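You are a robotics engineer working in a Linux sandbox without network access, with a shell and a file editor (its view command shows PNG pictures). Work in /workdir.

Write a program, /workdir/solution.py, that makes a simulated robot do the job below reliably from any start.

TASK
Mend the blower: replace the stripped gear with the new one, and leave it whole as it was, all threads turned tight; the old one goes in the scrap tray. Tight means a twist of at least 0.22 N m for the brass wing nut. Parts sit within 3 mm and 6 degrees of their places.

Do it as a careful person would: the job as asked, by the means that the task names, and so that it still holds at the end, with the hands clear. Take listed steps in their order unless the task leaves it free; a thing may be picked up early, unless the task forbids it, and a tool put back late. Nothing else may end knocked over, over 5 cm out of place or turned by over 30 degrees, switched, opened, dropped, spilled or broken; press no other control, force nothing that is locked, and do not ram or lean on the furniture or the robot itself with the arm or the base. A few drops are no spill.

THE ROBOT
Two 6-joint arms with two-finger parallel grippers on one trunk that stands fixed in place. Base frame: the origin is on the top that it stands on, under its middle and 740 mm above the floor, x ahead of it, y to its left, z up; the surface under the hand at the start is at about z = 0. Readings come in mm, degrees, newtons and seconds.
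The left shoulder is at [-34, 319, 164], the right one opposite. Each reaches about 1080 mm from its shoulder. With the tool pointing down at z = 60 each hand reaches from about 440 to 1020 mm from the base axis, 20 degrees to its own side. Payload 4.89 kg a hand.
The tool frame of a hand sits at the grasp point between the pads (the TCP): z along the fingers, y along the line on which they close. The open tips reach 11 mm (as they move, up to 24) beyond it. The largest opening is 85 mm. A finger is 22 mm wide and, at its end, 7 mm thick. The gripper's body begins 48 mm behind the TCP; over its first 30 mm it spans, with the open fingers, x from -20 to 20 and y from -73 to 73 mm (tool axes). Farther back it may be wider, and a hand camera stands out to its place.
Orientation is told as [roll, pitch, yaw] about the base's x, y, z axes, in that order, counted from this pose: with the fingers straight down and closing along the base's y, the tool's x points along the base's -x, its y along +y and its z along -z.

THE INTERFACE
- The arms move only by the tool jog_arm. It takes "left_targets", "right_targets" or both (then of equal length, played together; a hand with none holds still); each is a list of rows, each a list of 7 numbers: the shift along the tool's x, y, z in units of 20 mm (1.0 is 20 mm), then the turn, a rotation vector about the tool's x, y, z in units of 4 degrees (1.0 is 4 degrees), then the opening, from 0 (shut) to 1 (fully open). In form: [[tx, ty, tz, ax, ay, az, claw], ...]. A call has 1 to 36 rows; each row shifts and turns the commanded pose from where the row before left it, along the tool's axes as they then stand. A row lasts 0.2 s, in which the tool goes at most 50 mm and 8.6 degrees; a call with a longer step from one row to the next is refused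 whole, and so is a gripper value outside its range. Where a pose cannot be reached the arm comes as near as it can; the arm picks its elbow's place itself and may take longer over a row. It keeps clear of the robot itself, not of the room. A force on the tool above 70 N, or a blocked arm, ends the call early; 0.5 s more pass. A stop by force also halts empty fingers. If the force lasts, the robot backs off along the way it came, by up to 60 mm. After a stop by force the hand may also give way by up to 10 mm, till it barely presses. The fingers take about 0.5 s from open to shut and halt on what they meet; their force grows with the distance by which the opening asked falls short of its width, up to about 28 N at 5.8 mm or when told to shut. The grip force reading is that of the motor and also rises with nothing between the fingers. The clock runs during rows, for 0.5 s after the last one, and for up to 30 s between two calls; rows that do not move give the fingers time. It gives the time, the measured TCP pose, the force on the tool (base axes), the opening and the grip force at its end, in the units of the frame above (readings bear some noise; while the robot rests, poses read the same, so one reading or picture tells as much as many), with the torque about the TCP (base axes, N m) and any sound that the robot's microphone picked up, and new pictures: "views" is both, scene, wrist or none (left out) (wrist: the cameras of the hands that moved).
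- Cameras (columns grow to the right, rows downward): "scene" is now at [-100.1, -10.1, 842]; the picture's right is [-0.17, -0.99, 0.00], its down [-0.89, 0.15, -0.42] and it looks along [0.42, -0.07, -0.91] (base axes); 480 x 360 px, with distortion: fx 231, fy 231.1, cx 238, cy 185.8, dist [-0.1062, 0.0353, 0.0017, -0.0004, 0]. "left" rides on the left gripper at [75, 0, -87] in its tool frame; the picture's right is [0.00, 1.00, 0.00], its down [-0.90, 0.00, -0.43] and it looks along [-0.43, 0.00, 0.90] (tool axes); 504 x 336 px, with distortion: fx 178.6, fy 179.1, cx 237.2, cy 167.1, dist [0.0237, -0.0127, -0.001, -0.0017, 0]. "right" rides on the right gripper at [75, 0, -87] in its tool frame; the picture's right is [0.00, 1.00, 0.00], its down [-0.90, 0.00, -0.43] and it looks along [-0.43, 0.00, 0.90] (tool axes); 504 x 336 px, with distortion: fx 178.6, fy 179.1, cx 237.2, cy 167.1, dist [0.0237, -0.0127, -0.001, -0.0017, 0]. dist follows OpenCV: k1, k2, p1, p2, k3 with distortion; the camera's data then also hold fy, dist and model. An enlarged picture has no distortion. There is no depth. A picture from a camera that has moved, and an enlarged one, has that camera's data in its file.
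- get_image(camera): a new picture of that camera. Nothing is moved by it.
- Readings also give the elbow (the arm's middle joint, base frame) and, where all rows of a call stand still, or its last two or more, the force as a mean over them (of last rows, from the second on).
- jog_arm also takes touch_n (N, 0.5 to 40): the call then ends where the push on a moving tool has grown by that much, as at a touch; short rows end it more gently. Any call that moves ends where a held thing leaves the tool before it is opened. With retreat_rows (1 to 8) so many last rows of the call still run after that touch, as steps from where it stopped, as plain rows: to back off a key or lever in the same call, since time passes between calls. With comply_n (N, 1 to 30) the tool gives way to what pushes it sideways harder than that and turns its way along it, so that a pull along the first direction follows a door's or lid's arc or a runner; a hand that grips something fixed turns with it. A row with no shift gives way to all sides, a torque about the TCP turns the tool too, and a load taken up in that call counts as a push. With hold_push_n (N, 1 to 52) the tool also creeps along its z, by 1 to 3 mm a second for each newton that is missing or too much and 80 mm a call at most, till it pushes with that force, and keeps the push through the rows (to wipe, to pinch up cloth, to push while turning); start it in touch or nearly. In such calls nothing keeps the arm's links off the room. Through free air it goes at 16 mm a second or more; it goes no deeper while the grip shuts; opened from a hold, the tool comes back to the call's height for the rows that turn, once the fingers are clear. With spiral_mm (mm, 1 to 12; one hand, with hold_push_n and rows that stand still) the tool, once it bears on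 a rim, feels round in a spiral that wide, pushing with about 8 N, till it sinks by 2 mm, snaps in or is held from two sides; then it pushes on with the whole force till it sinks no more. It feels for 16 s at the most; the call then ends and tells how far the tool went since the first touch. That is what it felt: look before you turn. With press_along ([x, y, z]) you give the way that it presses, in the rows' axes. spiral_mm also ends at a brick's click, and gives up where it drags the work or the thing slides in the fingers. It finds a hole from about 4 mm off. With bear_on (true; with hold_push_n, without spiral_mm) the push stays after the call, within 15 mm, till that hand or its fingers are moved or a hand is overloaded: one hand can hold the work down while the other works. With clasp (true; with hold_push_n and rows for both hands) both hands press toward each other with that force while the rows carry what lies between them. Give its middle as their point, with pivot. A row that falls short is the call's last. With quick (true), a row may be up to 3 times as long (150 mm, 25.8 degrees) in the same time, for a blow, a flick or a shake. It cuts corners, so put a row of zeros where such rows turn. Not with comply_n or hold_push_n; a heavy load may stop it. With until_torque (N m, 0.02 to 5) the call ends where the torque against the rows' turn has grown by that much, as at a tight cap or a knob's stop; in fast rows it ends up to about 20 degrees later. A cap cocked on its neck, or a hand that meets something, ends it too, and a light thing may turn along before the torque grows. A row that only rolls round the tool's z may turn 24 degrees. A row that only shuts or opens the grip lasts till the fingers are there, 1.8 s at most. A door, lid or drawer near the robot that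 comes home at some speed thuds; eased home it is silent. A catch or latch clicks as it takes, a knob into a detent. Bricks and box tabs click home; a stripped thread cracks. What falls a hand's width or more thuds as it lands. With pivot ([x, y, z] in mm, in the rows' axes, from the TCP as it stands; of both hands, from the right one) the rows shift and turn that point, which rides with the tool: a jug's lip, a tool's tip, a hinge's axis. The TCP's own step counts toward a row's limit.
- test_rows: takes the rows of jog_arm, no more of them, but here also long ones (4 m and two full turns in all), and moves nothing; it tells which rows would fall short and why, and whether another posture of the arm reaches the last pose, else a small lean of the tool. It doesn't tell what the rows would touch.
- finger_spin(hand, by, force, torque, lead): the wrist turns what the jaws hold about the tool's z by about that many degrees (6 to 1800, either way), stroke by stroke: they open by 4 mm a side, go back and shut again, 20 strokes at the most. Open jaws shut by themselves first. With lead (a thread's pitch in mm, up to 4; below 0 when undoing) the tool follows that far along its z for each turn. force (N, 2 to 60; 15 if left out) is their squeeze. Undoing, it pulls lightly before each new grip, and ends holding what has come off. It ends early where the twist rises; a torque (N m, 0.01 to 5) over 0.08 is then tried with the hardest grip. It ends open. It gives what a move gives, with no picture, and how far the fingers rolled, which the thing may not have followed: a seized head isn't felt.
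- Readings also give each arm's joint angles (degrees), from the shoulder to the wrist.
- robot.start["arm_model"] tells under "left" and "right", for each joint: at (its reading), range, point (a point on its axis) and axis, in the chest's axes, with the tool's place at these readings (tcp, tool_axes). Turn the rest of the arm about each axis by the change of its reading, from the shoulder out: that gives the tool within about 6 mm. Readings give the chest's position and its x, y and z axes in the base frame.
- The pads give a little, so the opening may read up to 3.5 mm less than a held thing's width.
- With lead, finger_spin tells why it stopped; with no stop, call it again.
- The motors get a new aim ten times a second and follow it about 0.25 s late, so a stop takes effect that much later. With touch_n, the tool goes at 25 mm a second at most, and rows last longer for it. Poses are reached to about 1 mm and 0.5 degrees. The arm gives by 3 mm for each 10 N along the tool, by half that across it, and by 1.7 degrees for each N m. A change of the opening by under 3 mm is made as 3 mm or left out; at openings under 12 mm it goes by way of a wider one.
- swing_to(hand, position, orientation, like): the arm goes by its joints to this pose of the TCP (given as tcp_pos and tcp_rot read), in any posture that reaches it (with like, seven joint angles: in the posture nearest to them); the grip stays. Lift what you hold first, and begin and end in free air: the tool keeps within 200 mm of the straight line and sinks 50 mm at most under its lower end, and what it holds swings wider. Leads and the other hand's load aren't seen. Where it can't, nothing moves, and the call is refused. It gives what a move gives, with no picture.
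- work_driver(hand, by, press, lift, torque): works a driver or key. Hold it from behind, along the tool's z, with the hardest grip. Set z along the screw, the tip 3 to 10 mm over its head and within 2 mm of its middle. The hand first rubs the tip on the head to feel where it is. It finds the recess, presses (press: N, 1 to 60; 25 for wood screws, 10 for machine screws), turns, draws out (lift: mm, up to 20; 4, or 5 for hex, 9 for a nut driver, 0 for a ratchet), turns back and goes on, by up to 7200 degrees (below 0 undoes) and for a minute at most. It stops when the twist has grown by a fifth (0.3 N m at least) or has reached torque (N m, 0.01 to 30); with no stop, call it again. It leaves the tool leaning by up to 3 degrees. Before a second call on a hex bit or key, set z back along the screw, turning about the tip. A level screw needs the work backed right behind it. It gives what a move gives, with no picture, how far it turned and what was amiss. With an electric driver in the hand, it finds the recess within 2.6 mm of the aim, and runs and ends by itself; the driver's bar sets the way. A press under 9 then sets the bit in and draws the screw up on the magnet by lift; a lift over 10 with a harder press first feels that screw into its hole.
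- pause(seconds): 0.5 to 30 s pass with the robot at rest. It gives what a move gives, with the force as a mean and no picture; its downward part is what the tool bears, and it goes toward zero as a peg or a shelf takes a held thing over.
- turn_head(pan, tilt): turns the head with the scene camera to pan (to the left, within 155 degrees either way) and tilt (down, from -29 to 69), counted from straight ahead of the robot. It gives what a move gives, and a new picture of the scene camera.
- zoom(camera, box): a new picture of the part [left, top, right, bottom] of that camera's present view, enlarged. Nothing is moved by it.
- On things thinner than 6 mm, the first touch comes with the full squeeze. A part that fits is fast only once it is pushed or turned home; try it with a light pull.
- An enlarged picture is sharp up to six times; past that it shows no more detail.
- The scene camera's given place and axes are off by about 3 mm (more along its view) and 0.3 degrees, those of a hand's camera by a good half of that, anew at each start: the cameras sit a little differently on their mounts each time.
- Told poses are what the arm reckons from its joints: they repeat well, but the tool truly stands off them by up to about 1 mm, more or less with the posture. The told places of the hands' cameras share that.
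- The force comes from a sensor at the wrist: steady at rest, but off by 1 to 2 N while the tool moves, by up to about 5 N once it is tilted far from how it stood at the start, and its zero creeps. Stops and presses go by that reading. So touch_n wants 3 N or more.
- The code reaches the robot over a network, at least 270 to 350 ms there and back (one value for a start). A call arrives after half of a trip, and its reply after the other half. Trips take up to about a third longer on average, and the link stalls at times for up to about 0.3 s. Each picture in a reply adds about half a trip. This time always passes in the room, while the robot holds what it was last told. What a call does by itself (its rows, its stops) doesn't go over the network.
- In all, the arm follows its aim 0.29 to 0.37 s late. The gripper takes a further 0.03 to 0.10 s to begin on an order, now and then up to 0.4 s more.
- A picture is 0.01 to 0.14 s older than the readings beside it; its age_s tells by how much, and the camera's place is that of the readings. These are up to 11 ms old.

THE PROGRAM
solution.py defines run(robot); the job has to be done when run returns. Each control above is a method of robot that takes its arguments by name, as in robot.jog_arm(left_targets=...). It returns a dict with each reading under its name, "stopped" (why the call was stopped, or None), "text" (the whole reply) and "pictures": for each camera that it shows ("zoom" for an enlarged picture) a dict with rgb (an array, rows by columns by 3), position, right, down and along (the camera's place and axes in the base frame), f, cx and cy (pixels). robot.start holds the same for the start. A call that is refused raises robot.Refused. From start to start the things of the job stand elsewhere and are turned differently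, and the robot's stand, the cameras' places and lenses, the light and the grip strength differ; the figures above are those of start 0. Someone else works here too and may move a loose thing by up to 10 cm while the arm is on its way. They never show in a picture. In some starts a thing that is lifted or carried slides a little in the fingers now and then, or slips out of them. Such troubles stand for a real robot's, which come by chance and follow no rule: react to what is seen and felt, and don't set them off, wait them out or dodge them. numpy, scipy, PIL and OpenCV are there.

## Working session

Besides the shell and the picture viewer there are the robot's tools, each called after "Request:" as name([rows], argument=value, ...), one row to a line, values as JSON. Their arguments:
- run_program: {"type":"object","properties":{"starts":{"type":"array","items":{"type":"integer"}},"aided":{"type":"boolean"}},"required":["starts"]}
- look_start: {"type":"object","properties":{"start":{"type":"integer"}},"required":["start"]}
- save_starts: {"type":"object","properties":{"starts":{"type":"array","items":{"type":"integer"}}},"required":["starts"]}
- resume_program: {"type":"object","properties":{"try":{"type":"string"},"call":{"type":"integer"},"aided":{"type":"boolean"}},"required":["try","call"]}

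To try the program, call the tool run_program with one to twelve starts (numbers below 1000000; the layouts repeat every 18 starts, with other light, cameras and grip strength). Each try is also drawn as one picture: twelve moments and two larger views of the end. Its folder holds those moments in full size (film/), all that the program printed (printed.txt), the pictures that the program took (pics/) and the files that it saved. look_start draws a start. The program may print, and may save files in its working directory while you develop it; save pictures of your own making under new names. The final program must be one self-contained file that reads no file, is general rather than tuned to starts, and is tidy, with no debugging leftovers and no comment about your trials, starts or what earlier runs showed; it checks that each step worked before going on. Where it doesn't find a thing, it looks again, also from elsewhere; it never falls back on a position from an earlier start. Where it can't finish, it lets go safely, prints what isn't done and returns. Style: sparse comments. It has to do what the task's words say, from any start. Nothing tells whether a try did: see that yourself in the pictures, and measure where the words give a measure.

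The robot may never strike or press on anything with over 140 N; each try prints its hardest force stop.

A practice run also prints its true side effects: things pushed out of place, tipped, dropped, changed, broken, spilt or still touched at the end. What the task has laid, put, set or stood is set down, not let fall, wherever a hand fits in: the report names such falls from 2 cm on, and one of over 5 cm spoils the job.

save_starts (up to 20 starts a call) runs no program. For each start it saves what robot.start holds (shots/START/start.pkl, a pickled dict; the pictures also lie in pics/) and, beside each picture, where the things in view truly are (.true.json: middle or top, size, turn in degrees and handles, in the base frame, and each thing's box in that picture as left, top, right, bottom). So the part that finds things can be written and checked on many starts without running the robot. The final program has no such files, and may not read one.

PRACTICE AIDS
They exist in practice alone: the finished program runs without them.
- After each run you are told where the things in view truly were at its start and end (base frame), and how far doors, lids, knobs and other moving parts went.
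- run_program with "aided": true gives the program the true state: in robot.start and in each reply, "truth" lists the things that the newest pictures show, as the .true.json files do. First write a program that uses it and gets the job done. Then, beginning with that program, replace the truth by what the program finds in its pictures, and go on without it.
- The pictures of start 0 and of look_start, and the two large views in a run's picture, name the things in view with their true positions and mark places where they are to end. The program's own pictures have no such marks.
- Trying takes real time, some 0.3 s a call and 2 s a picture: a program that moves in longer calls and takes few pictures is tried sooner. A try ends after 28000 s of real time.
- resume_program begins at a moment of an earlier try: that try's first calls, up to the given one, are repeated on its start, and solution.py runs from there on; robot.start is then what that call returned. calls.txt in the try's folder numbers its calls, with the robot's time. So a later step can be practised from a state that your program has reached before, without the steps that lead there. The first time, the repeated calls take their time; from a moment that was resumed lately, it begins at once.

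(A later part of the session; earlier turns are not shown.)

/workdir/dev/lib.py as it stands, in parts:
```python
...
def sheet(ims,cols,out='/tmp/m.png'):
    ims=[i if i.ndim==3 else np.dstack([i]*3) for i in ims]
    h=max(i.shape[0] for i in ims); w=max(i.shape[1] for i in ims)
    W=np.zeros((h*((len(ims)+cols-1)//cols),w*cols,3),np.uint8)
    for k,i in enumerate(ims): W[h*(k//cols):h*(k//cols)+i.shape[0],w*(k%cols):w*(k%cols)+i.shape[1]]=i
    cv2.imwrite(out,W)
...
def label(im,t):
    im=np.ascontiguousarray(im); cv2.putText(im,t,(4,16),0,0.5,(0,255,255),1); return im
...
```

View /workdir/runs/040_start341/film.png

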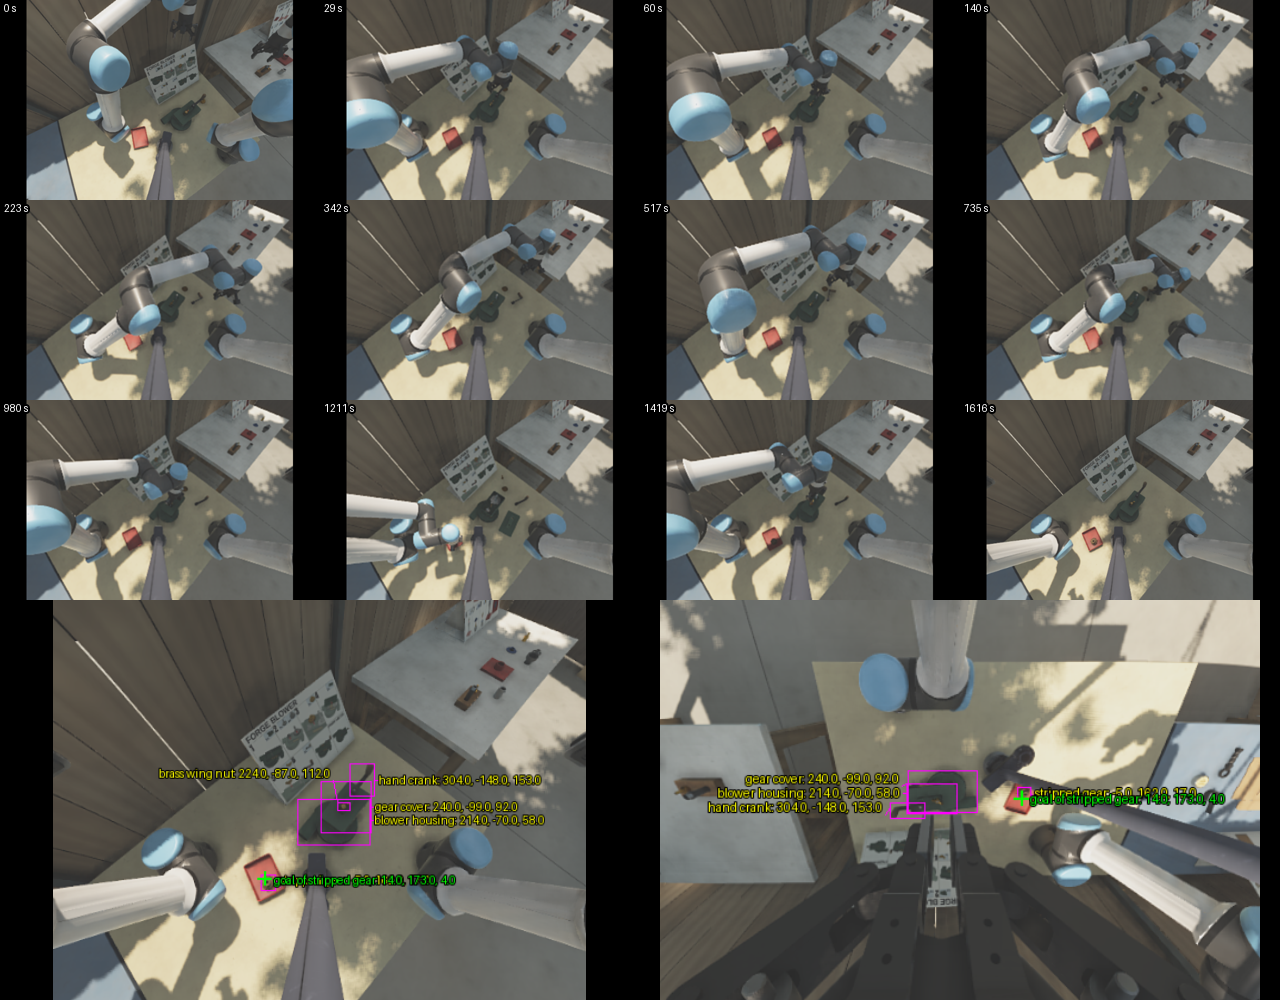

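View /workdir/runs/040_start336/film.png

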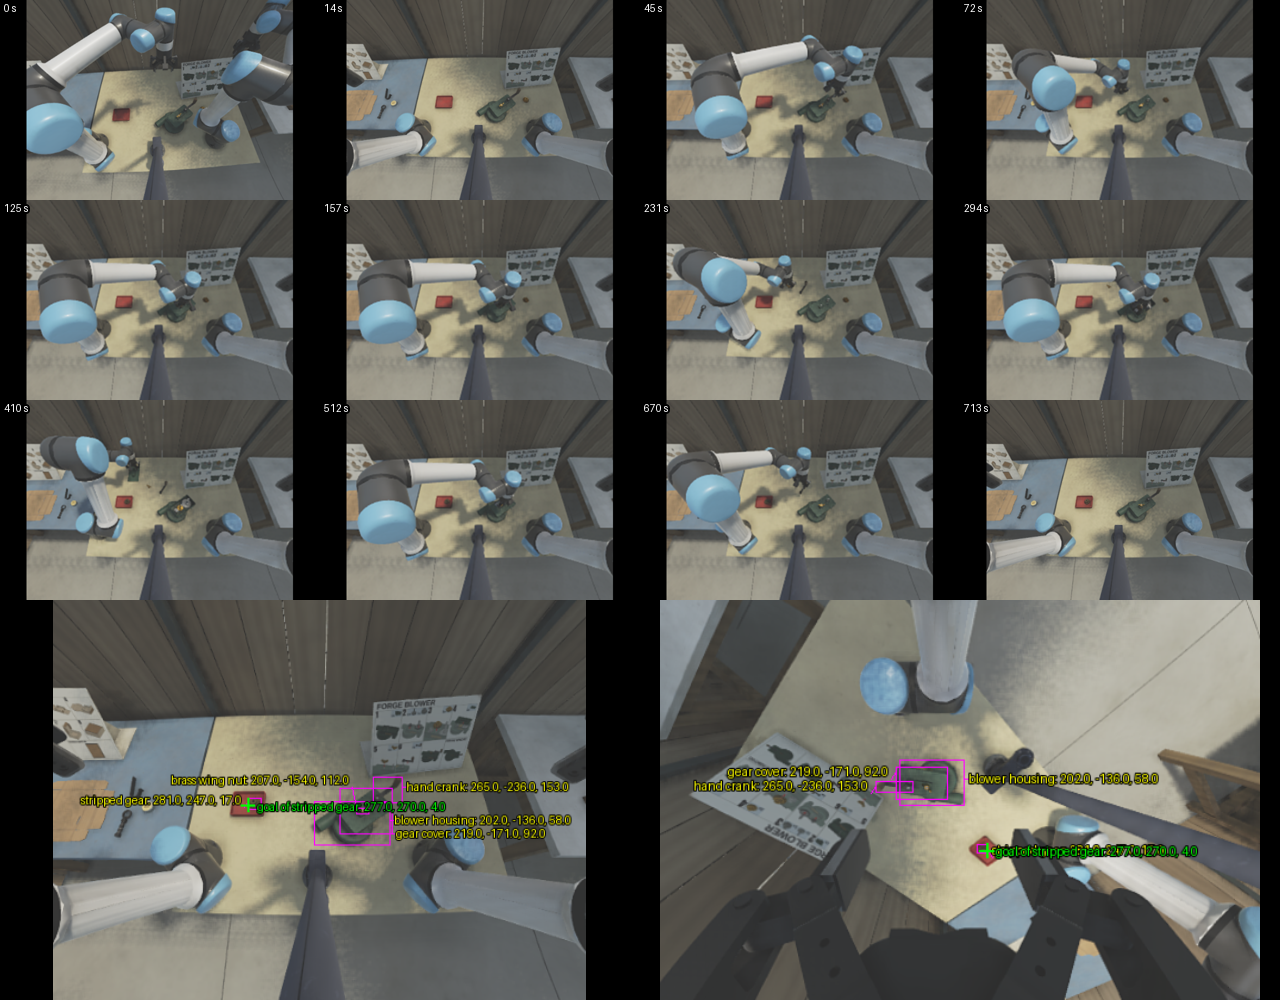

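```bash
cd /workdir; head -3 runs/040_start336/calls.txt | cut -c1-200; grep -n "zoom\|get_image\|turn_head" runs/040_start336/calls.txt | sed -n 22,42p | cut -c1-170; ls runs/040_start336/pics | head -70 | tr '\n' ' '
```

```text
1 2.7 s swing_to
2 5.2 s swing_to
3 6.8 s turn_head
100:100 256.4 s zoom
103:103 264.1 s zoom
109:109 276.9 s zoom
112:112 283.8 s zoom
124:124 306.9 s zoom
127:127 316.2 s zoom
128:128 316.9 s zoom
134:134 330.0 s zoom
139:139 338.6 s get_image
140:140 339.5 s zoom
143:143 349.5 s zoom
147:147 357.2 s zoom
153:153 367.5 s zoom
156:156 373.1 s zoom
157:157 373.8 s zoom
165:165 392.5 s zoom
166:166 393.9 s zoom
169:169 400.6 s zoom
172:172 407.7 s zoom
176:176 414.6 s zoom
179:179 420.3 s zoom
000_left.json 000_left.png 000_right.json 000_right.png 000_scene.json 000_scene.png 004_scene.json 004_scene.png 005_zoom.json 005_zoom.png 009_scene.json 009_scene.png 010_scene.json 010_scene.png 011_zoom.json 011_zoom.png 012_scene.json 012_scene.png 013_zoom.json 013_zoom.png 017_zoom.json 017_zoom.png 021_zoom.json 021_zoom.png 025_zoom.json 025_zoom.png 029_zoom.json 029_zoom.png 030_zoom.json 030_zoom.png 041_zoom.json 041_zoom.png 044_zoom.json 044_zoom.png 049_zoom.json 049_zoom.png 053_zoom.json 053_zoom.png 054_zoom.json 054_zoom.png 107_zoom.json 107_zoom.png 110_zoom.json 110_zoom.png 116_zoom.json 116_zoom.png 119_zoom.json 119_zoom.png 127_zoom.json 127_zoom.png 131_zoom.json 131_zoom.png 137_zoom.json 137_zoom.png 141_zoom.json 141_zoom.png 154_zoom.json 154_zoom.png 158_zoom.json 158_zoom.png 159_zoom.json 159_zoom.png 166_zoom.json 166_zoom.png 171_left.json 171_left.png 172_zoom.json 172_zoom.png 176_zoom.json 176_zoom.png 
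```

```bash
cd /workdir/dev; python - <<'E'
from lib import *
d='/workdir/runs/040_start336/pics/'
ims=[label(cv2.imread(d+n+'.png'),n) for n in ('158_zoom','159_zoom','166_zoom','171_left','172_zoom','176_zoom')]
sheet(ims,3)
E
sed -n 124,143p ../runs/040_start336/calls.txt
```

```text
124 306.9 s zoom
125 310.1 s test_rows
126 315.8 s jog_arm
127 316.2 s zoom
128 316.9 s zoom
129 319.0 s jog_arm
130 320.4 s jog_arm
131 325.8 s jog_arm
132 327.2 s jog_arm
133 329.6 s jog_arm
134 330.0 s zoom
135 331.5 s jog_arm
136 336.0 s jog_arm
137 336.5 s test_rows
138 338.3 s jog_arm
139 338.6 s get_image
140 339.5 s zoom
141 341.5 s test_rows
142 349.2 s jog_arm
143 349.5 s zoom
```

View /tmp/m.png

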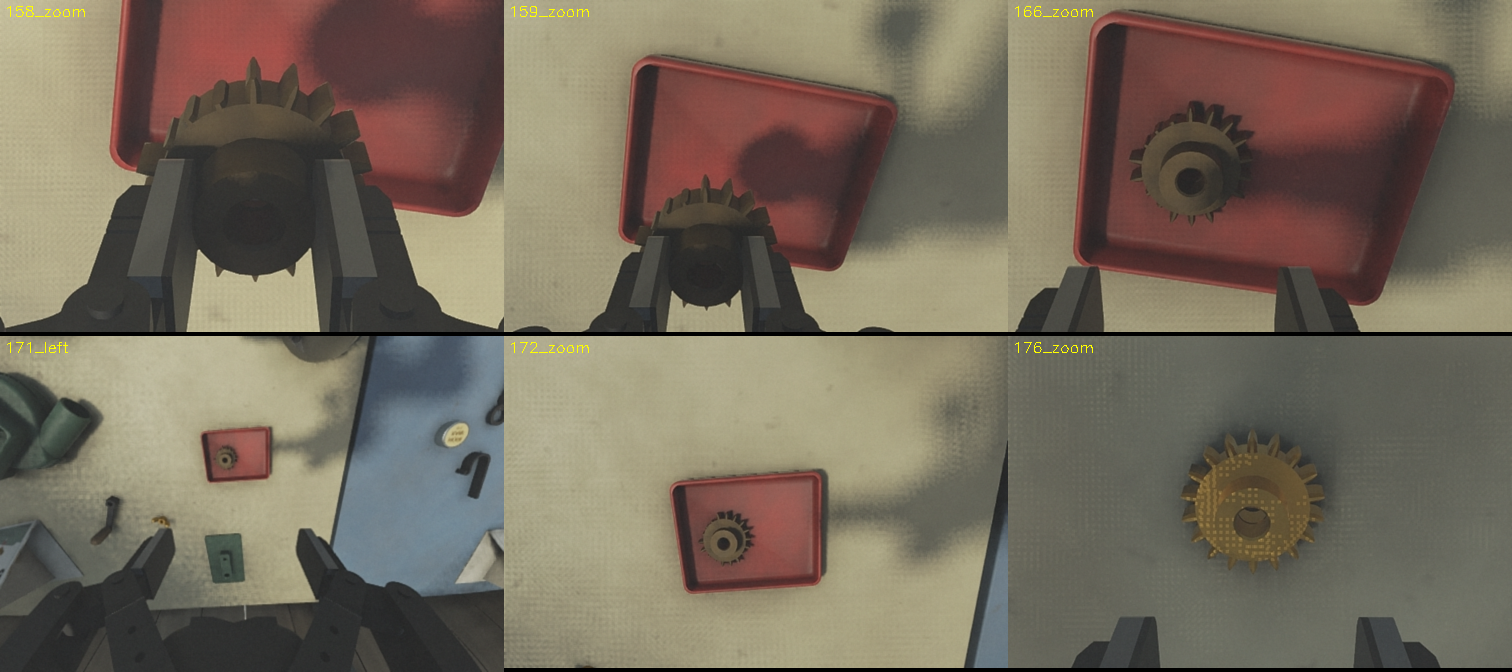

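Request:
run_program(starts=[345,346,347,348,349,350,351,352,353,354,355,356])

```text
start 345: the program ran to its end; ended at 772 s after 334 calls; force stops 0; side effects: none; picture: runs/041_start345/film.png
truly, at the start (base frame, mm): blower housing middle [179.0, 20.0, 58.0], turned -87.0 degrees; new gear middle [226.0, -452.0, 13.0], turned -96.0 degrees; gear cover middle [175.0, -18.0, 92.0], turned -87.0 degrees; hand crank middle [179.0, -99.0, 153.0], turned -87.0 degrees; brass wing nut middle [174.0, 2.0, 113.0], turned -87.0 degrees; scrap tray top [227.0, 320.0, 4.0], turned -90.0 degrees; leaflet middle [437.0, -381.0, 133.0], turned -93.0 degrees
truly, at the end (base frame, mm): blower housing middle [179.0, 20.0, 58.0], turned -87.0 degrees; crank wheel middle [177.0, -56.0, 97.0], turned -87.0 degrees; gear cover middle [175.0, -19.0, 92.0], turned -87.0 degrees; hand crank middle [179.0, -99.0, 153.0], turned -87.0 degrees; brass wing nut middle [174.0, 2.0, 112.0], turned -123.0 degrees; stripped gear middle [228.0, 298.0, 17.0], turned -110.0 degrees; scrap tray top [227.0, 320.0, 4.0], turned -90.0 degrees
Trouble: the wing nut is not where it was.
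Trouble: the wing nut has slipped out.
The blower is mended.

start 346: the program ran to its end; ended at 903 s after 360 calls; force stops 0; side effects: none; picture: runs/041_start346/film.png
truly, at the start (base frame, mm): blower housing middle [328.0, 147.0, 58.0], turned -144.0 degrees; new gear middle [214.0, -368.0, 13.0], turned -89.0 degrees; gear cover middle [293.0, 130.0, 92.0], turned -144.0 degrees; hand crank middle [228.0, 83.0, 153.0], turned -144.0 degrees; brass wing nut middle [310.0, 142.0, 113.0], turned -144.0 degrees; scrap tray top [327.0, 420.0, 4.0], turned -90.0 degrees; leaflet middle [645.0, -163.0, 133.0], turned -94.0 degrees; scrap tray middle [327.0, 420.0, 12.0], turned -90.0 degrees
truly, at the end (base frame, mm): blower housing middle [328.0, 147.0, 58.0], turned -144.0 degrees; fan pinion middle [340.0, 164.0, 67.0], turned -144.0 degrees; new gear middle [309.0, 142.0, 67.0], turned 96.0 degrees; crank wheel middle [263.0, 108.0, 97.0], turned -144.0 degrees; gear cover middle [293.0, 129.0, 92.0], turned -144.0 degrees; hand crank middle [228.0, 83.0, 153.0], turned -144.0 degrees; brass wing nut middle [309.0, 142.0, 112.0], turned -176.0 degrees; stripped gear middle [328.0, 420.0, 17.0], turned -110.0 degrees; scrap tray top [327.0, 420.0, 4.0], turned -90.0 degrees
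Trouble: the cover has slipped out.
Trouble: the new gear has slipped out.
Trouble: the cover has slipped out.
The blower is mended.

start 347: the program ran to its end; ended at 848 s after 338 calls; force stops 0; side effects: none; picture: runs/041_start347/film.png
truly, at the start (base frame, mm): blower housing middle [207.0, 125.0, 58.0], turned -67.0 degrees; new gear middle [272.0, -359.0, 13.0], turned -93.0 degrees; gear cover middle [216.0, 87.0, 92.0], turned -67.0 degrees; hand crank middle [248.0, 13.0, 153.0], turned -67.0 degrees; brass wing nut middle [208.0, 105.0, 113.0], turned -67.0 degrees; scrap tray top [277.0, 370.0, 4.0], turned -90.0 degrees; leaflet middle [575.0, -353.0, 133.0], turned -94.0 degrees; scrap tray middle [277.0, 370.0, 12.0], turned -90.0 degrees
truly, at the end (base frame, mm): blower housing middle [207.0, 125.0, 58.0], turned -67.0 degrees; new gear middle [208.0, 105.0, 67.0], turned -87.0 degrees; crank wheel middle [230.0, 53.0, 97.0], turned -67.0 degrees; gear cover middle [216.0, 87.0, 92.0], turned -67.0 degrees; hand crank middle [247.0, 13.0, 153.0], turned -67.0 degrees; brass wing nut middle [208.0, 106.0, 112.0], turned 79.0 degrees; stripped gear middle [277.0, 392.0, 17.0], turned -110.0 degrees; scrap tray top [277.0, 370.0, 4.0], turned -90.0 degrees
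Trouble: the crank has slipped out.
The blower is mended.

start 348: the program ran to its end; ended at 704 s after 306 calls; force stops 0; side effects: none; picture: runs/041_start348/film.png
truly, at the start (base frame, mm): blower housing middle [483.0, 159.0, 58.0], turned -150.0 degrees; new gear middle [166.0, -286.0, 13.0], turned -100.0 degrees; crank wheel middle [414.0, 127.0, 97.0], turned -150.0 degrees; gear cover middle [447.0, 146.0, 92.0], turned -150.0 degrees; hand crank middle [377.0, 106.0, 153.0], turned -150.0 degrees; brass wing nut middle [464.0, 155.0, 113.0], turned -150.0 degrees; scrap tray top [327.0, 420.0, 4.0], turned -90.0 degrees; leaflet middle [630.0, -259.0, 133.0], turned -92.0 degrees; scrap tray middle [327.0, 420.0, 12.0], turned -90.0 degrees
truly, at the end (base frame, mm): blower housing middle [483.0, 159.0, 58.0], turned -150.0 degrees; crank wheel middle [414.0, 127.0, 97.0], turned -150.0 degrees; gear cover middle [446.0, 145.0, 92.0], turned -151.0 degrees; hand crank middle [376.0, 106.0, 153.0], turned -150.0 degrees; brass wing nut middle [464.0, 156.0, 112.0], turned -7.0 degrees; stripped gear middle [327.0, 400.0, 17.0], turned -110.0 degrees; scrap tray top [327.0, 420.0, 4.0], turned -90.0 degrees
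The blower is mended.

start 349: the program ran to its end; ended at 726 s after 317 calls; force stops 0; side effects: none; picture: runs/041_start349/film.png
truly, at the start (base frame, mm): blower housing middle [197.0, -184.0, 58.0], turned -77.0 degrees; new gear middle [265.0, -528.0, 13.0], turned -92.0 degrees; gear cover middle [199.0, -222.0, 92.0], turned -77.0 degrees; hand crank middle [217.0, -301.0, 153.0], turned -77.0 degrees; brass wing nut middle [194.0, -203.0, 113.0], turned -77.0 degrees; scrap tray top [177.0, 270.0, 4.0], turned -90.0 degrees; leaflet middle [500.0, -444.0, 133.0], turned -98.0 degrees
truly, at the end (base frame, mm): blower housing middle [197.0, -183.0, 58.0], turned -77.0 degrees; new gear middle [194.0, -202.0, 67.0], turned -57.0 degrees; crank wheel middle [207.0, -258.0, 97.0], turned -78.0 degrees; gear cover middle [198.0, -221.0, 92.0], turned -77.0 degrees; hand crank middle [216.0, -300.0, 153.0], turned -78.0 degrees; brass wing nut middle [194.0, -202.0, 112.0], turned -107.0 degrees; stripped gear middle [176.0, 247.0, 17.0], turned -110.0 degrees; scrap tray top [177.0, 270.0, 4.0], turned -90.0 degrees
The blower is mended.

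start 350: the program ran to its end; ended at 681 s after 287 calls; force stops 0; side effects: none; picture: runs/041_start350/film.png
truly, at the start (base frame, mm): blower housing middle [350.0, 173.0, 58.0], turned -110.0 degrees; new gear middle [360.0, -306.0, 13.0], turned -92.0 degrees; crank wheel middle [317.0, 104.0, 97.0], turned -110.0 degrees; gear cover middle [330.0, 140.0, 92.0], turned -110.0 degrees; hand crank middle [303.0, 64.0, 153.0], turned -110.0 degrees; brass wing nut middle [337.0, 158.0, 113.0], turned -110.0 degrees; scrap tray top [277.0, 470.0, 4.0], turned -90.0 degrees; scrap tray middle [277.0, 470.0, 12.0], turned -90.0 degrees; leaflet middle [632.0, -206.0, 133.0], turned -90.0 degrees
truly, at the end (base frame, mm): blower housing middle [350.0, 173.0, 58.0], turned -110.0 degrees; crank wheel middle [317.0, 104.0, 97.0], turned -110.0 degrees; gear cover middle [330.0, 139.0, 92.0], turned -110.0 degrees; hand crank middle [302.0, 64.0, 153.0], turned -110.0 degrees; brass wing nut middle [337.0, 158.0, 112.0], turned -143.0 degrees; stripped gear middle [278.0, 445.0, 17.0], turned -70.0 degrees; scrap tray top [277.0, 470.0, 4.0], turned -90.0 degrees
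The blower is mended.

start 351: the program ran to its end; ended at 959 s after 375 calls; force stops 0; side effects: none; picture: runs/041_start351/film.png
truly, at the start (base frame, mm): blower housing middle [320.0, -241.0, 58.0], turned -135.0 degrees; new gear middle [202.0, -371.0, 13.0], turned -96.0 degrees; crank wheel middle [262.0, -290.0, 97.0], turned -135.0 degrees; gear cover middle [289.0, -263.0, 92.0], turned -135.0 degrees; hand crank middle [232.0, -321.0, 153.0], turned -135.0 degrees; brass wing nut middle [303.0, -249.0, 113.0], turned -135.0 degrees; scrap tray top [277.0, 270.0, 4.0], turned -90.0 degrees; leaflet middle [607.0, -373.0, 133.0], turned -83.0 degrees
truly, at the end (base frame, mm): blower housing middle [320.0, -241.0, 58.0], turned -135.0 degrees; fan pinion middle [328.0, -222.0, 67.0], turned -128.0 degrees; new gear middle [302.0, -249.0, 67.0], turned -55.0 degrees; crank wheel middle [262.0, -290.0, 97.0], turned -135.0 degrees; gear cover middle [288.0, -263.0, 92.0], turned -134.0 degrees; hand crank middle [232.0, -321.0, 153.0], turned -135.0 degrees; brass wing nut middle [302.0, -249.0, 112.0], turned -165.0 degrees; stripped gear middle [277.0, 293.0, 17.0], turned -110.0 degrees; scrap tray top [277.0, 270.0, 4.0], turned -90.0 degrees
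Trouble: the new gear has slipped out.
Trouble: the new gear has slipped out.
The blower is mended.

start 352: the program ran to its end; ended at 848 s after 351 calls; force stops 0; side effects: none; picture: runs/041_start352/film.png
truly, at the start (base frame, mm): blower housing middle [223.0, 28.0, 58.0], turned -87.0 degrees; gear cover middle [219.0, -11.0, 92.0], turned -87.0 degrees; hand crank middle [223.0, -91.0, 153.0], turned -87.0 degrees; brass wing nut middle [217.0, 9.0, 113.0], turned -87.0 degrees; scrap tray top [177.0, 270.0, 4.0], turned -90.0 degrees; leaflet middle [441.0, -450.0, 133.0], turned -92.0 degrees
truly, at the end (base frame, mm): blower housing middle [223.0, 28.0, 58.0], turned -87.0 degrees; crank wheel middle [221.0, -48.0, 97.0], turned -87.0 degrees; gear cover middle [218.0, -11.0, 92.0], turned -86.0 degrees; hand crank middle [223.0, -91.0, 153.0], turned -87.0 degrees; brass wing nut middle [217.0, 9.0, 112.0], turned -120.0 degrees; stripped gear middle [179.0, 248.0, 17.0], turned -110.0 degrees; scrap tray top [177.0, 270.0, 4.0], turned -90.0 degrees
Trouble: the new gear is not where it was.
Trouble: the new gear has slipped out.
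Trouble: the cover has slipped out.
The blower is mended.

start 353: the program ran to its end; ended at 701 s after 292 calls; force stops 0; side effects: none; picture: runs/041_start353/film.png
truly, at the start (base frame, mm): blower housing middle [262.0, -263.0, 58.0], turned -107.0 degrees; new gear middle [304.0, -390.0, 13.0], turned -70.0 degrees; crank wheel middle [233.0, -334.0, 97.0], turned -107.0 degrees; gear cover middle [244.0, -298.0, 92.0], turned -107.0 degrees; hand crank middle [221.0, -375.0, 153.0], turned -107.0 degrees; brass wing nut middle [250.0, -279.0, 113.0], turned -107.0 degrees; scrap tray top [204.0, 21.0, 4.0], turned -106.0 degrees; leaflet middle [593.0, -47.0, 133.0], turned -34.0 degrees
truly, at the end (base frame, mm): blower housing middle [262.0, -263.0, 58.0], turned -107.0 degrees; new gear middle [250.0, -279.0, 67.0], turned -174.0 degrees; crank wheel middle [233.0, -334.0, 97.0], turned -105.0 degrees; gear cover middle [243.0, -298.0, 92.0], turned -107.0 degrees; hand crank middle [221.0, -375.0, 153.0], turned -105.0 degrees; brass wing nut middle [250.0, -279.0, 112.0], turned -139.0 degrees; stripped gear middle [210.0, 43.0, 17.0], turned -46.0 degrees; scrap tray top [204.0, 21.0, 4.0], turned -106.0 degrees
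The blower is mended.

start 354: the program ran to its end; ended at 693 s after 276 calls; force stops 0; side effects: none; picture: runs/041_start354/film.png
truly, at the start (base frame, mm): blower housing middle [202.0, -135.0, 58.0], turned -55.0 degrees; new gear middle [296.0, -378.0, 13.0], turned -104.0 degrees; crank wheel middle [240.0, -201.0, 97.0], turned -55.0 degrees; gear cover middle [218.0, -170.0, 92.0], turned -55.0 degrees; hand crank middle [265.0, -236.0, 153.0], turned -55.0 degrees; brass wing nut middle [207.0, -154.0, 113.0], turned -55.0 degrees; scrap tray top [277.0, 270.0, 4.0], turned -90.0 degrees; leaflet middle [522.0, -412.0, 133.0], turned -82.0 degrees
truly, at the end (base frame, mm): blower housing middle [202.0, -136.0, 58.0], turned -55.0 degrees; new gear middle [206.0, -154.0, 67.0], turned -94.0 degrees; crank wheel middle [240.0, -201.0, 97.0], turned -55.0 degrees; gear cover middle [218.0, -171.0, 92.0], turned -55.0 degrees; hand crank middle [265.0, -237.0, 153.0], turned -55.0 degrees; brass wing nut middle [207.0, -154.0, 112.0], turned -88.0 degrees; stripped gear middle [277.0, 248.0, 17.0], turned -30.0 degrees; scrap tray top [277.0, 270.0, 4.0], turned -90.0 degrees
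The blower is mended.

start 355: the program ran to its end; ended at 694 s after 297 calls; force stops 0; side effects: none; picture: runs/041_start355/film.png
truly, at the start (base frame, mm): blower housing middle [275.0, 140.0, 58.0], turned -118.0 degrees; new gear middle [168.0, -341.0, 13.0], turned -97.0 degrees; gear cover middle [251.0, 110.0, 92.0], turned -118.0 degrees; hand crank middle [213.0, 39.0, 153.0], turned -118.0 degrees; brass wing nut middle [260.0, 127.0, 113.0], turned -118.0 degrees; scrap tray top [277.0, 420.0, 4.0], turned -90.0 degrees; leaflet middle [621.0, -185.0, 133.0], turned -91.0 degrees; scrap tray middle [277.0, 420.0, 12.0], turned -90.0 degrees
truly, at the end (base frame, mm): blower housing middle [275.0, 140.0, 58.0], turned -118.0 degrees; crank wheel middle [233.0, 76.0, 97.0], turned -118.0 degrees; gear cover middle [251.0, 110.0, 92.0], turned -118.0 degrees; hand crank middle [213.0, 38.0, 153.0], turned -118.0 degrees; brass wing nut middle [260.0, 127.0, 112.0], turned -155.0 degrees; stripped gear middle [278.0, 398.0, 17.0], turned -110.0 degrees; scrap tray top [277.0, 420.0, 4.0], turned -90.0 degrees
The blower is mended.

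start 356: the program ran to its end; ended at 1756 s after 590 calls; force stops 0; side effects: none; picture: runs/041_start356/film.png
truly, at the start (base frame, mm): blower housing middle [182.0, -194.0, 58.0], turned -36.0 degrees; new gear middle [292.0, -302.0, 13.0], turned -85.0 degrees; crank wheel middle [239.0, -244.0, 97.0], turned -36.0 degrees; gear cover middle [209.0, -222.0, 92.0], turned -36.0 degrees; hand crank middle [274.0, -269.0, 153.0], turned -36.0 degrees; brass wing nut middle [193.0, -210.0, 113.0], turned -36.0 degrees; scrap tray top [277.0, 370.0, 4.0], turned -90.0 degrees; leaflet middle [556.0, -351.0, 133.0], turned -102.0 degrees
truly, at the end (base frame, mm): blower housing middle [182.0, -194.0, 58.0], turned -36.0 degrees; fan pinion middle [162.0, -188.0, 67.0], turned -36.0 degrees; new gear middle [192.0, -210.0, 67.0], turned 83.0 degrees; crank wheel middle [489.0, 69.0, 43.0], turned -43.0 degrees; gear cover middle [461.0, 93.0, 33.0], turned -41.0 degrees; hand crank middle [400.0, -79.0, 28.0], turned -30.0 degrees; brass wing nut middle [259.0, -18.0, 11.0], turned 30.0 degrees; stripped gear middle [277.0, 348.0, 17.0], turned 50.0 degrees; scrap tray top [277.0, 370.0, 4.0], turned -90.0 degrees
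Trouble: the cover has slid in the fingers.
Trouble: the cover is not where it was.
Trouble: the cover is not where it was.
Trouble: the cover is not where it was.
Trouble: the cover is not where it was.
Trouble: the cover is not where it was.
Trouble: the cover is not where it was.
Trouble: the cover is not where it was.
Trouble: the cover is not where it was.
Trouble: the cover is not where it was.
Giving up, as the cover is not where it was. Not done: put on the cover, tighten the wing nut, put on the crank.
```

View /workdir/runs/041_start356/film.png

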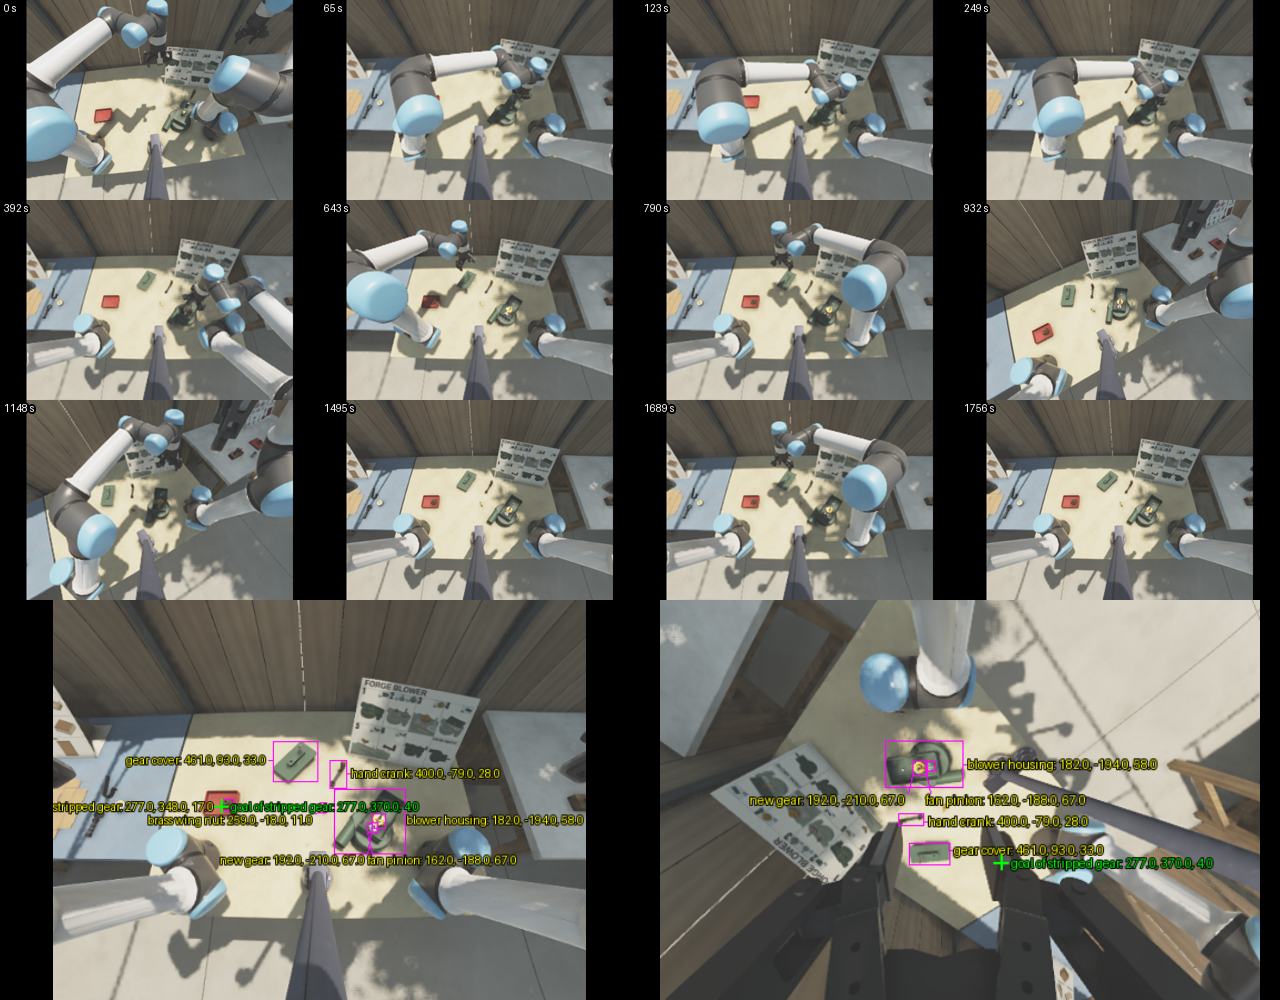

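```bash
cd /workdir; sed -n 98,150p runs/041_start356/calls.txt | tr '\n' ';'; echo; ls runs/041_start356/pics | grep png | sed -n 18,60p | tr '\n' ' '; cat runs/041_start356/pics/$(ls runs/041_start356/pics | grep json | sed -n 22p)
```

```text
98 225.5 s jog_arm;99 231.2 s jog_arm;100 232.5 s jog_arm;101 234.8 s jog_arm;102 235.2 s zoom;103 236.3 s test_rows;104 239.5 s jog_arm;105 239.8 s zoom;106 241.8 s jog_arm;107 245.3 s jog_arm;108 247.9 s jog_arm;109 249.4 s jog_arm;110 253.1 s jog_arm;111 254.6 s jog_arm;112 255.0 s zoom;113 259.4 s jog_arm;114 259.9 s test_rows;115 265.1 s jog_arm;116 267.3 s jog_arm;117 269.7 s jog_arm;118 272.0 s jog_arm;119 272.4 s test_rows;120 274.3 s jog_arm;121 274.6 s get_image;122 275.2 s zoom;123 276.6 s test_rows;124 279.8 s jog_arm;125 280.1 s zoom;126 280.6 s test_rows;127 286.0 s jog_arm;128 286.3 s zoom;129 302.8 s test_rows;130 307.1 s jog_arm;131 308.5 s turn_head;132 309.1 s test_rows;133 315.2 s jog_arm;134 315.6 s get_image;135 316.2 s test_rows;136 320.5 s jog_arm;137 320.9 s zoom;138 321.4 s test_rows;139 326.7 s jog_arm;140 327.1 s zoom;141 342.1 s test_rows;142 346.9 s jog_arm;143 347.2 s zoom;144 347.8 s test_rows;145 352.9 s jog_arm;146 353.2 s zoom;147 370.9 s test_rows;148 376.0 s jog_arm;149 376.4 s test_rows;150 381.1 s jog_arm;
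035_zoom.png 045_zoom.png 049_zoom.png 055_zoom.png 059_zoom.png 060_zoom.png 119_zoom.png 123_zoom.png 128_zoom.png 132_zoom.png 140_zoom.png 150_left.png 151_zoom.png 155_zoom.png 158_zoom.png 162_scene.png 165_left.png 168_zoom.png 172_zoom.png 176_zoom.png 179_zoom.png 185_zoom.png 188_zoom.png 192_zoom.png 195_zoom.png 201_zoom.png 205_zoom.png 206_zoom.png 211_zoom.png 215_zoom.png 219_zoom.png 224_zoom.png 228_zoom.png 229_zoom.png 237_zoom.png 238_zoom.png 242_zoom.png 249_right.png 250_zoom.png 253_zoom.png 261_right.png 262_zoom.png 265_zoom.png {"position": [237.2, -149.8, 300.6], "right": [0.806, -0.592, -0.0018], "down": [-0.5338, -0.7282, 0.4297], "along": [-0.2557, -0.3454, -0.903], "f": 442.0, "cx": 210.1, "cy": 220.8, "age_s": 0.087}
```

```bash
cd /workdir/dev; python - <<'E'
from lib import *
d='/workdir/runs/041_start356/pics/'
def g(im): return (255*(im/np.percentile(im,99.5)).clip(0,1)**0.7).astype(np.uint8)
ims=[label(g(cv2.imread(d+n+'.png')),n) for n in ('132_zoom','140_zoom','151_zoom','155_zoom','158_zoom','211_zoom')]
sheet(ims,3)
E
```

```text
(no output)
```

View /tmp/m.png

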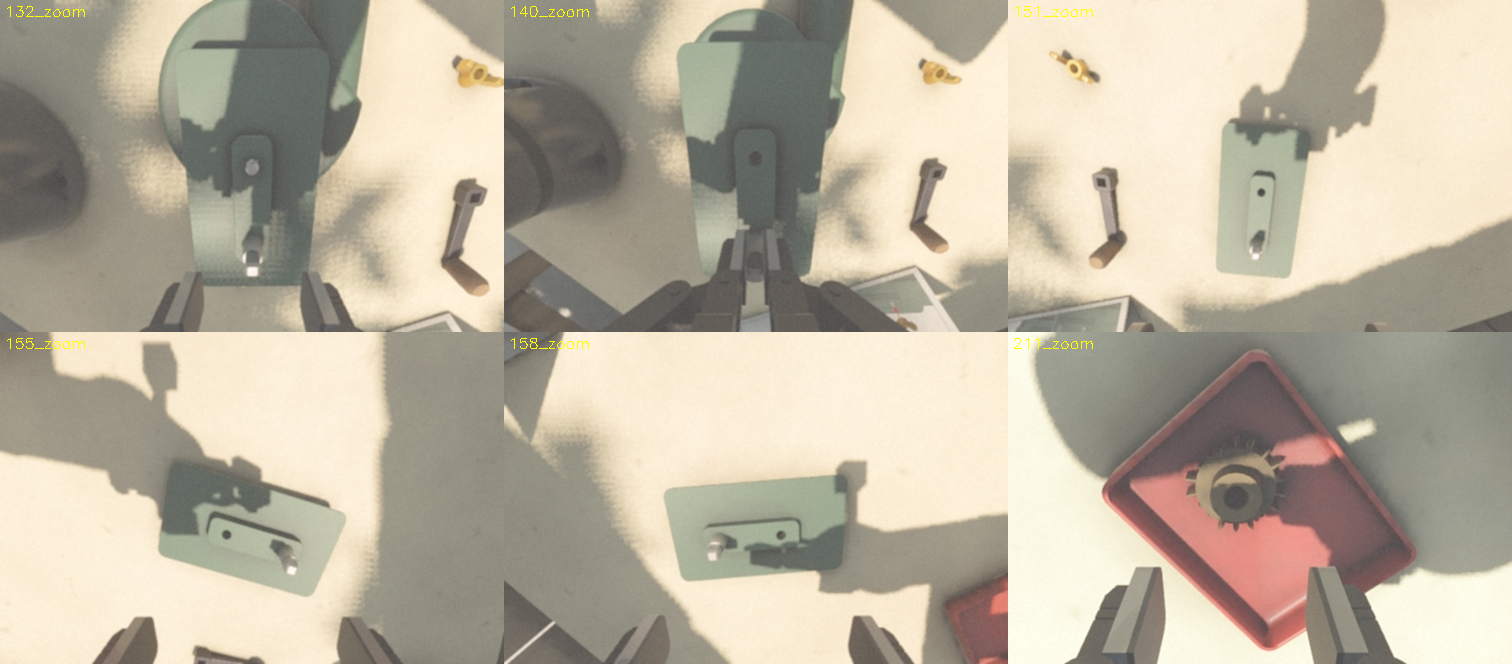

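```bash
cd /workdir/runs; for r in $(ls | cut -c1-3 | uniq); do d=$(ls -d ${r}_* | head -1); echo -n "$r: "; grep -h -A3 "Part('cover'\|'cover'," $d/solution.py | grep -o "grip=([^)]*)\|grip=[^ ]*" | head -1 | tr '\n' ' '; echo; done | uniq -f1; grep -l "cover has slipped\|cover has slid\|cover does not" */printed.txt | tr '\n' ' '
```

```text
002: 
011: grip=(24, 0, 6.5) 
020: grip=(45, 0, 6.5) 
015_start194/printed.txt 016_start205/printed.txt 016_start214/printed.txt 017_start0/printed.txt 018_start16/printed.txt 019_start22/printed.txt 019_start25/printed.txt 019_start35/printed.txt 019_start7/printed.txt 020_start219/printed.txt 020_start228/printed.txt 027_start247/printed.txt 027_start251/printed.txt 027_start254/printed.txt 028_start254/printed.txt 029_start266/printed.txt 031_start307/printed.txt 032_start307/printed.txt 033_start280/printed.txt 033_start288/printed.txt 034_start298/printed.txt 035_start325/printed.txt 041_start346/printed.txt 041_start352/printed.txt 041_start356/printed.txt 
```

```bash
cd /workdir/runs; grep -h "held cover" 03[134]_*/dbg.txt | awk 'NR%12==0' | cut -c1-110 | head -14; grep -h "gripped cover" 03[34]_*/dbg.txt | head -4 | cut -c1-120; grep -h -B3 -A3 "Trouble: the cover" 0[123]*/dbg.txt | grep "Trouble" | sed 's/.*Trouble//' | sort | uniq -c
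```

```text
[208 488s]   held cover [ 1.38  0.02  0.84 -0.02 -4.44 -0.06] 0.74 0 0 0 26.0
[195 438s]   held cover [-0.11 -0.   -0.02  0.03 -0.04  0.06] 0.76 0 0 0 26.0
[188 414s]   held cover [-0.19 -0.02  0.18  0.04  0.21 -0.06] 0.67 0 0 0 25.9
[106 250s]   held cover [-0.16 -0.04  0.1  -0.1  -0.05  0.02] 0.75 0 0 0 25.8
[107 265s]   held cover [ 0.02  0.14  0.01  0.06 -0.02 -0.03] 0.79 0 0 0 25.9
[106 267s]   held cover [ 1.25  0.03  0.54  0.17 -3.43 -0.06] 0.76 0 0 0 25.9
[152 411s]   held cover [ 0.84 -0.06  0.55 -0.22 -2.33 -0.09] 0.76 0 0 0 26.0
[108 269s]   held cover [ 0.76  0.12  0.2   0.16 -1.94  0.12] 0.8 0 0 0 25.8
[109 245s]   held cover [-0.27 -0.05  0.03 -0.1   0.13 -0.07] 0.72 0 0 0 26.0
[109 275s]   held cover [ 0.13 -0.05 -0.02 -0.12 -0.   -0.03] 0.66 0 0 0 25.9
[175 401s]   held cover [-0.06  0.12  0.03  0.13  0.04 -0.01] 0.79 0 0 0 25.9
[195 424s]   held cover [ 0.04 -0.07 -0.16  0.08 -0.12  0.13] 0.65 0 0 0 25.9
[100 237s]   gripped cover 25.8 [-1.   0.5  2.6] [ 0.    0.29 -0.02] [-0.12 -0.52 -0.01 -0.09 -0.41 -0.13]
[170 390s]   gripped cover 25.8 [ 0.2 -0.8  0.1] [ 0.1 -0.1  0. ] [ 0.37 -0.1   0.04 -0.07  0.14  0.11]
[101 245s]   gripped cover 26.0 [ 0.2 -0.4 -0.3] [ 0.   -0.03  0.01] [-0.52  0.08 -0.56  0.12 -0.1   0.1 ]
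[175 419s]   gripped cover 26.0 [-0.3  1.   0.9] [-0.15 -0.18  0.05] [-0.46 -0.52  0.14  0.25 -0.13 -0.02]
      1  DROP cover [  56. -133.  205.]
      1  DROP cover [-250.  311.   13.]
      1  DROP cover [262. -80.  79.]
      1 : the cover does not come off.
      4 : the cover does not go on.
     17 : the cover has slipped out.
      3 : the cover is not where it was.
      8 : the cover lies where the fingers cannot take it.
```

```bash
cd /workdir/runs; for d in $(grep -l "cover does not" 0*/dbg.txt); do echo "== $d"; grep -B9 -A1 -m1 "cover does not" $d | cut -c1-175; done; grep -h -B4 "cover has slipped" 0[23]*/dbg.txt | grep -B1 "Trouble" | grep -v Trouble | grep -v '^--' | cut -c1-80
```

```text
== 017_start0/dbg.txt
[90 220s]   go left [ 219. -218.  213.] [ 64. 644. 291.  -0.  -0.  90.] 2 222
[94 226s]   go left [ 221. -216.  290.] [ 64. 643. 368.  -0.   0.  -0.] 2 290
[97 230s] Trouble drop wing nut [  0.  -0. 185.] -> [  1.  -0. 120.]
[98 230s]   go left [ 221. -217.  200.] [ 64. 643. 278.  -0.   0. -80.] 2 290
[101 235s]   go left [ 221. -217.  200.] [ 64. 643. 278.  -0.   0.  80.] 2 200
[103 242s] choose cover None ('left', 0, 15, 85)
[104 242s]   go left [ 224. -246.  200.] [ 67. 736. 270.  -5.  14. -18.] 2 200
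[106 246s]   sight blower [-0.04 -0.24 -0.05 -0.02 -0.01 -0.05] 0.6
[110 258s]   gripped cover 26.0 [0.2 0.7 0.1] [-0.17  0.07 -0.04] [ 0.22 -0.15 -0.21  0.09 -0.12 -0.1 ]
[111 259s] Giving up the cover does not come off
[111 259s] real 610 cpu 16
== 019_start25/dbg.txt
[376 1136s]   lowered cover 38.79 [ 1.   0.6 -1.1] [-0.15  0.12  0.01] [ -0.35   0.12 -38.79  -0.21   0.13  -0.06]
[377 1142s]   push 0 {'spiral_mm': 3} [ 2.  -0.2 -1.5] stopped in row 3 (left hand): it sank and bears again, or is held from two sides; the commanded pose is now the measured
[378 1143s]   lowered cover 28.09 [ 1.7  0.  -1.7] [-0.09  0.22  0.  ] [  1.45  -0.16 -28.09  -0.81   0.42   0.34]
[379 1148s]   push 20 {} [1.1 2.1 4. ] None
[380 1150s]   lowered cover 27.29 [ 1.3  0.  -1.8] [-0.03  0.17  0.  ] [  1.58   0.18 -27.29  -0.81   0.42   0.44]
[381 1155s]   push 0 {'spiral_mm': 3} [ 0.8 -1.4 -2.2] stopped in row 3 (left hand): it sank and bears again, or is held from two sides; the commanded pose is now the measured
[382 1156s]   lowered cover 26.79 [ 1.5 -0.1 -1.4] [0.07 0.27 0.01] [  1.81   0.03 -26.79  -1.01  -0.07  -0.16]
[383 1161s]   push 20 {} [0.8 1.9 6.4] None
[384 1163s]   lowered cover 26.19 [ 1.4 -0.6 -0.8] [0.12 0.22 0.  ] [  1.79   0.12 -26.19  -0.81  -0.17  -0.16]
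[384 1163s] Trouble: the cover does not go on.
[386 1167s]   go left [504. 200. 116.] [ 11. 477. 194.  -0.   0.  11.] 2 224
== 019_start35/dbg.txt
[291 713s]   lowered cover 38.2 [ 0.   0.8 -2.7] [-0.13  0.02  0.  ] [ -0.08   0.15 -38.2    0.09  -0.25  -0.05]
[292 720s]   push 0 {'spiral_mm': 3} [ 0.4  0.6 -2.8] stopped in row 3 (left hand): it sank and bears again, or is held from two sides; the commanded pose is now the measured 
[293 721s]   lowered cover 27.9 [ 0.5  0.5 -3.1] [-0.12  0.06  0.01] [  1.31   1.42 -27.89   0.19  -0.05  -0.35]
[294 726s]   push 20 {} [-0.2  0.4  4.2] None
[295 728s]   lowered cover 27.1 [ 0.4  0.3 -1.6] [-0.03  0.09  0.01] [  1.57   1.09 -27.09   0.29  -0.35  -0.45]
[296 732s]   push 0 {'spiral_mm': 3} [ 1.8 -0.8 -2.4] stopped in row 3 (left hand): it sank and bears again, or is held from two sides; the commanded pose is now the measured 
[297 734s]   lowered cover 26.7 [ 0.6  0.  -2.2] [ 0.    0.13 -0.01] [  1.67   1.39 -26.69   0.59  -0.35  -0.15]
[298 739s]   push 20 {} [-0.5  2.6  6.4] None
[299 740s]   lowered cover 25.9 [ 1.   0.7 -2.1] [-0.03  0.25 -0.01] [  1.71   1.1  -25.89   0.49  -0.25  -0.45]
[299 740s] Trouble: the cover does not go on.
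[301 745s]   go left [ 424. -222.  117.] [ 50. 726. 195.   0.   0.  20.] 4 240
== 020_start219/dbg.txt
[85 216s]   held wing nut [ 0.14  0.38  1.72 -0.04 -1.57 -3.31] 0.62 0 0 0 42.0
[86 216s]   go left [420.  80. 114.] [ 28. 484. 192.  -0.   2.  -6.] 2 222
[88 220s]   held wing nut [-0.48 -0.17  0.41 -0.26  0.56 -0.36] 0.56 0 0 0 42.0
[90 228s]   laid wing nut -1.3
[93 232s]   sight wing nut [ 1.09  0.01 -0.12  0.06 -0.03  0.09] 0.62
[93 232s] choose cover None ('left', 0, 0, 0)
[94 232s]   go left [175. -44. 197.] [ 60. 460. 275.   0.   0. -27.] 4 197
[96 236s]   sight blower [-0.73  0.49  0.36  0.01 -0.04  0.07] 0.62
[101 248s]   gripped cover 26.0 [-0.1  0.8  0. ] [-0.18  0.09 -0.04] [-0.39 -0.14 -0.57  0.01 -0.21  0.09]
[102 251s] Trouble: the cover does not come off.
[105 258s]   go left [174. -18. 290.] [ 58. 432. 368.  -0.   0.  -0.] 2 290
== 034_start298/dbg.txt
[210 462s]   lowered cover 31.06 [ 0.9  0.  -3.8] [-0.06  0.02  0.02] [  1.11   0.06 -31.05   0.13   0.03   0.09]
[211 469s]   push 0 {'spiral_mm': 3} [ 0.2  0.4 -3.2] stopped in row 3 (right hand): it sank and bears again, or is held from two sides; the commanded pose is now the measured
[212 471s]   lowered cover 28.86 [ 0.4  0.3 -3. ] [0.01 0.02 0.  ] [  2.18   0.01 -28.83   0.13  -0.87  -0.11]
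[213 476s]   push 20 {} [-0.9 -1.7  7.6] None
[214 477s]   lowered cover 26.56 [ 0.7  1.6 -2.7] [0.12 0.05 0.  ] [  1.96  -0.21 -26.53   0.03  -1.17  -0.21]
[215 484s]   push 0 {'spiral_mm': 3} [ 0.8  1.9 -3.5] stopped in row 3 (right hand): it sank and bears again, or is held from two sides; the commanded pose is now the measured
[216 486s]   lowered cover 24.86 [ 0.4  0.7 -2.8] [0.17 0.04 0.01] [  2.12  -0.01 -24.83   0.33  -0.97   0.39]
[217 491s]   push 20 {} [-0.9 -1.6  4.7] None
[218 492s]   lowered cover 22.76 [ 0.3  1.2 -3.7] [ 0.14 -0.02  0.01] [  2.01  -0.42 -22.73   0.43  -1.07   0.29]
[218 492s] Trouble: the cover does not go on.
[220 497s]   go right [389. 279. 117.] [ 55. 761. 195.   0.   0.  -5.] 4 221
[105 267s]   go left [606. 200. 116.] [  9. 575. 194.   0.   0.   9.] 4 240
[106 259s]   go right [638. 152. 115.] [ 35. 802. 193.   1.   0.  65.] 4 240
[176 402s]   gripped cover 26.0 [0.  0.3 0.3] [-0.2  -0.1   0.01] [-0.   -0.42 -
[107 256s]   go left [ 172. -241.  116.] [ 69. 656. 194.   0.  -0.   9.] 4 240
[200 491s]   go left [ 259. -225.  199.] [ 61. 693. 275.   2.   8.  15.] 4 430
[107 256s]   go left [ 172. -241.  116.] [ 69. 656. 194.   0.  -0.   9.] 4 240
[190 465s]   go left [ 256. -222.  197.] [ 62. 659. 275.  -0.   0.  16.] 2 197
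[175 419s]   gripped cover 26.0 [-0.3  1.   0.9] [-0.15 -0.18  0.05] [-0.46 -0.5
[275 726s]   gripped cover 26.0 [-1.1  0.6  0.3] [-0.15 -0.34 -0.01] [-0.31 -0.4
```

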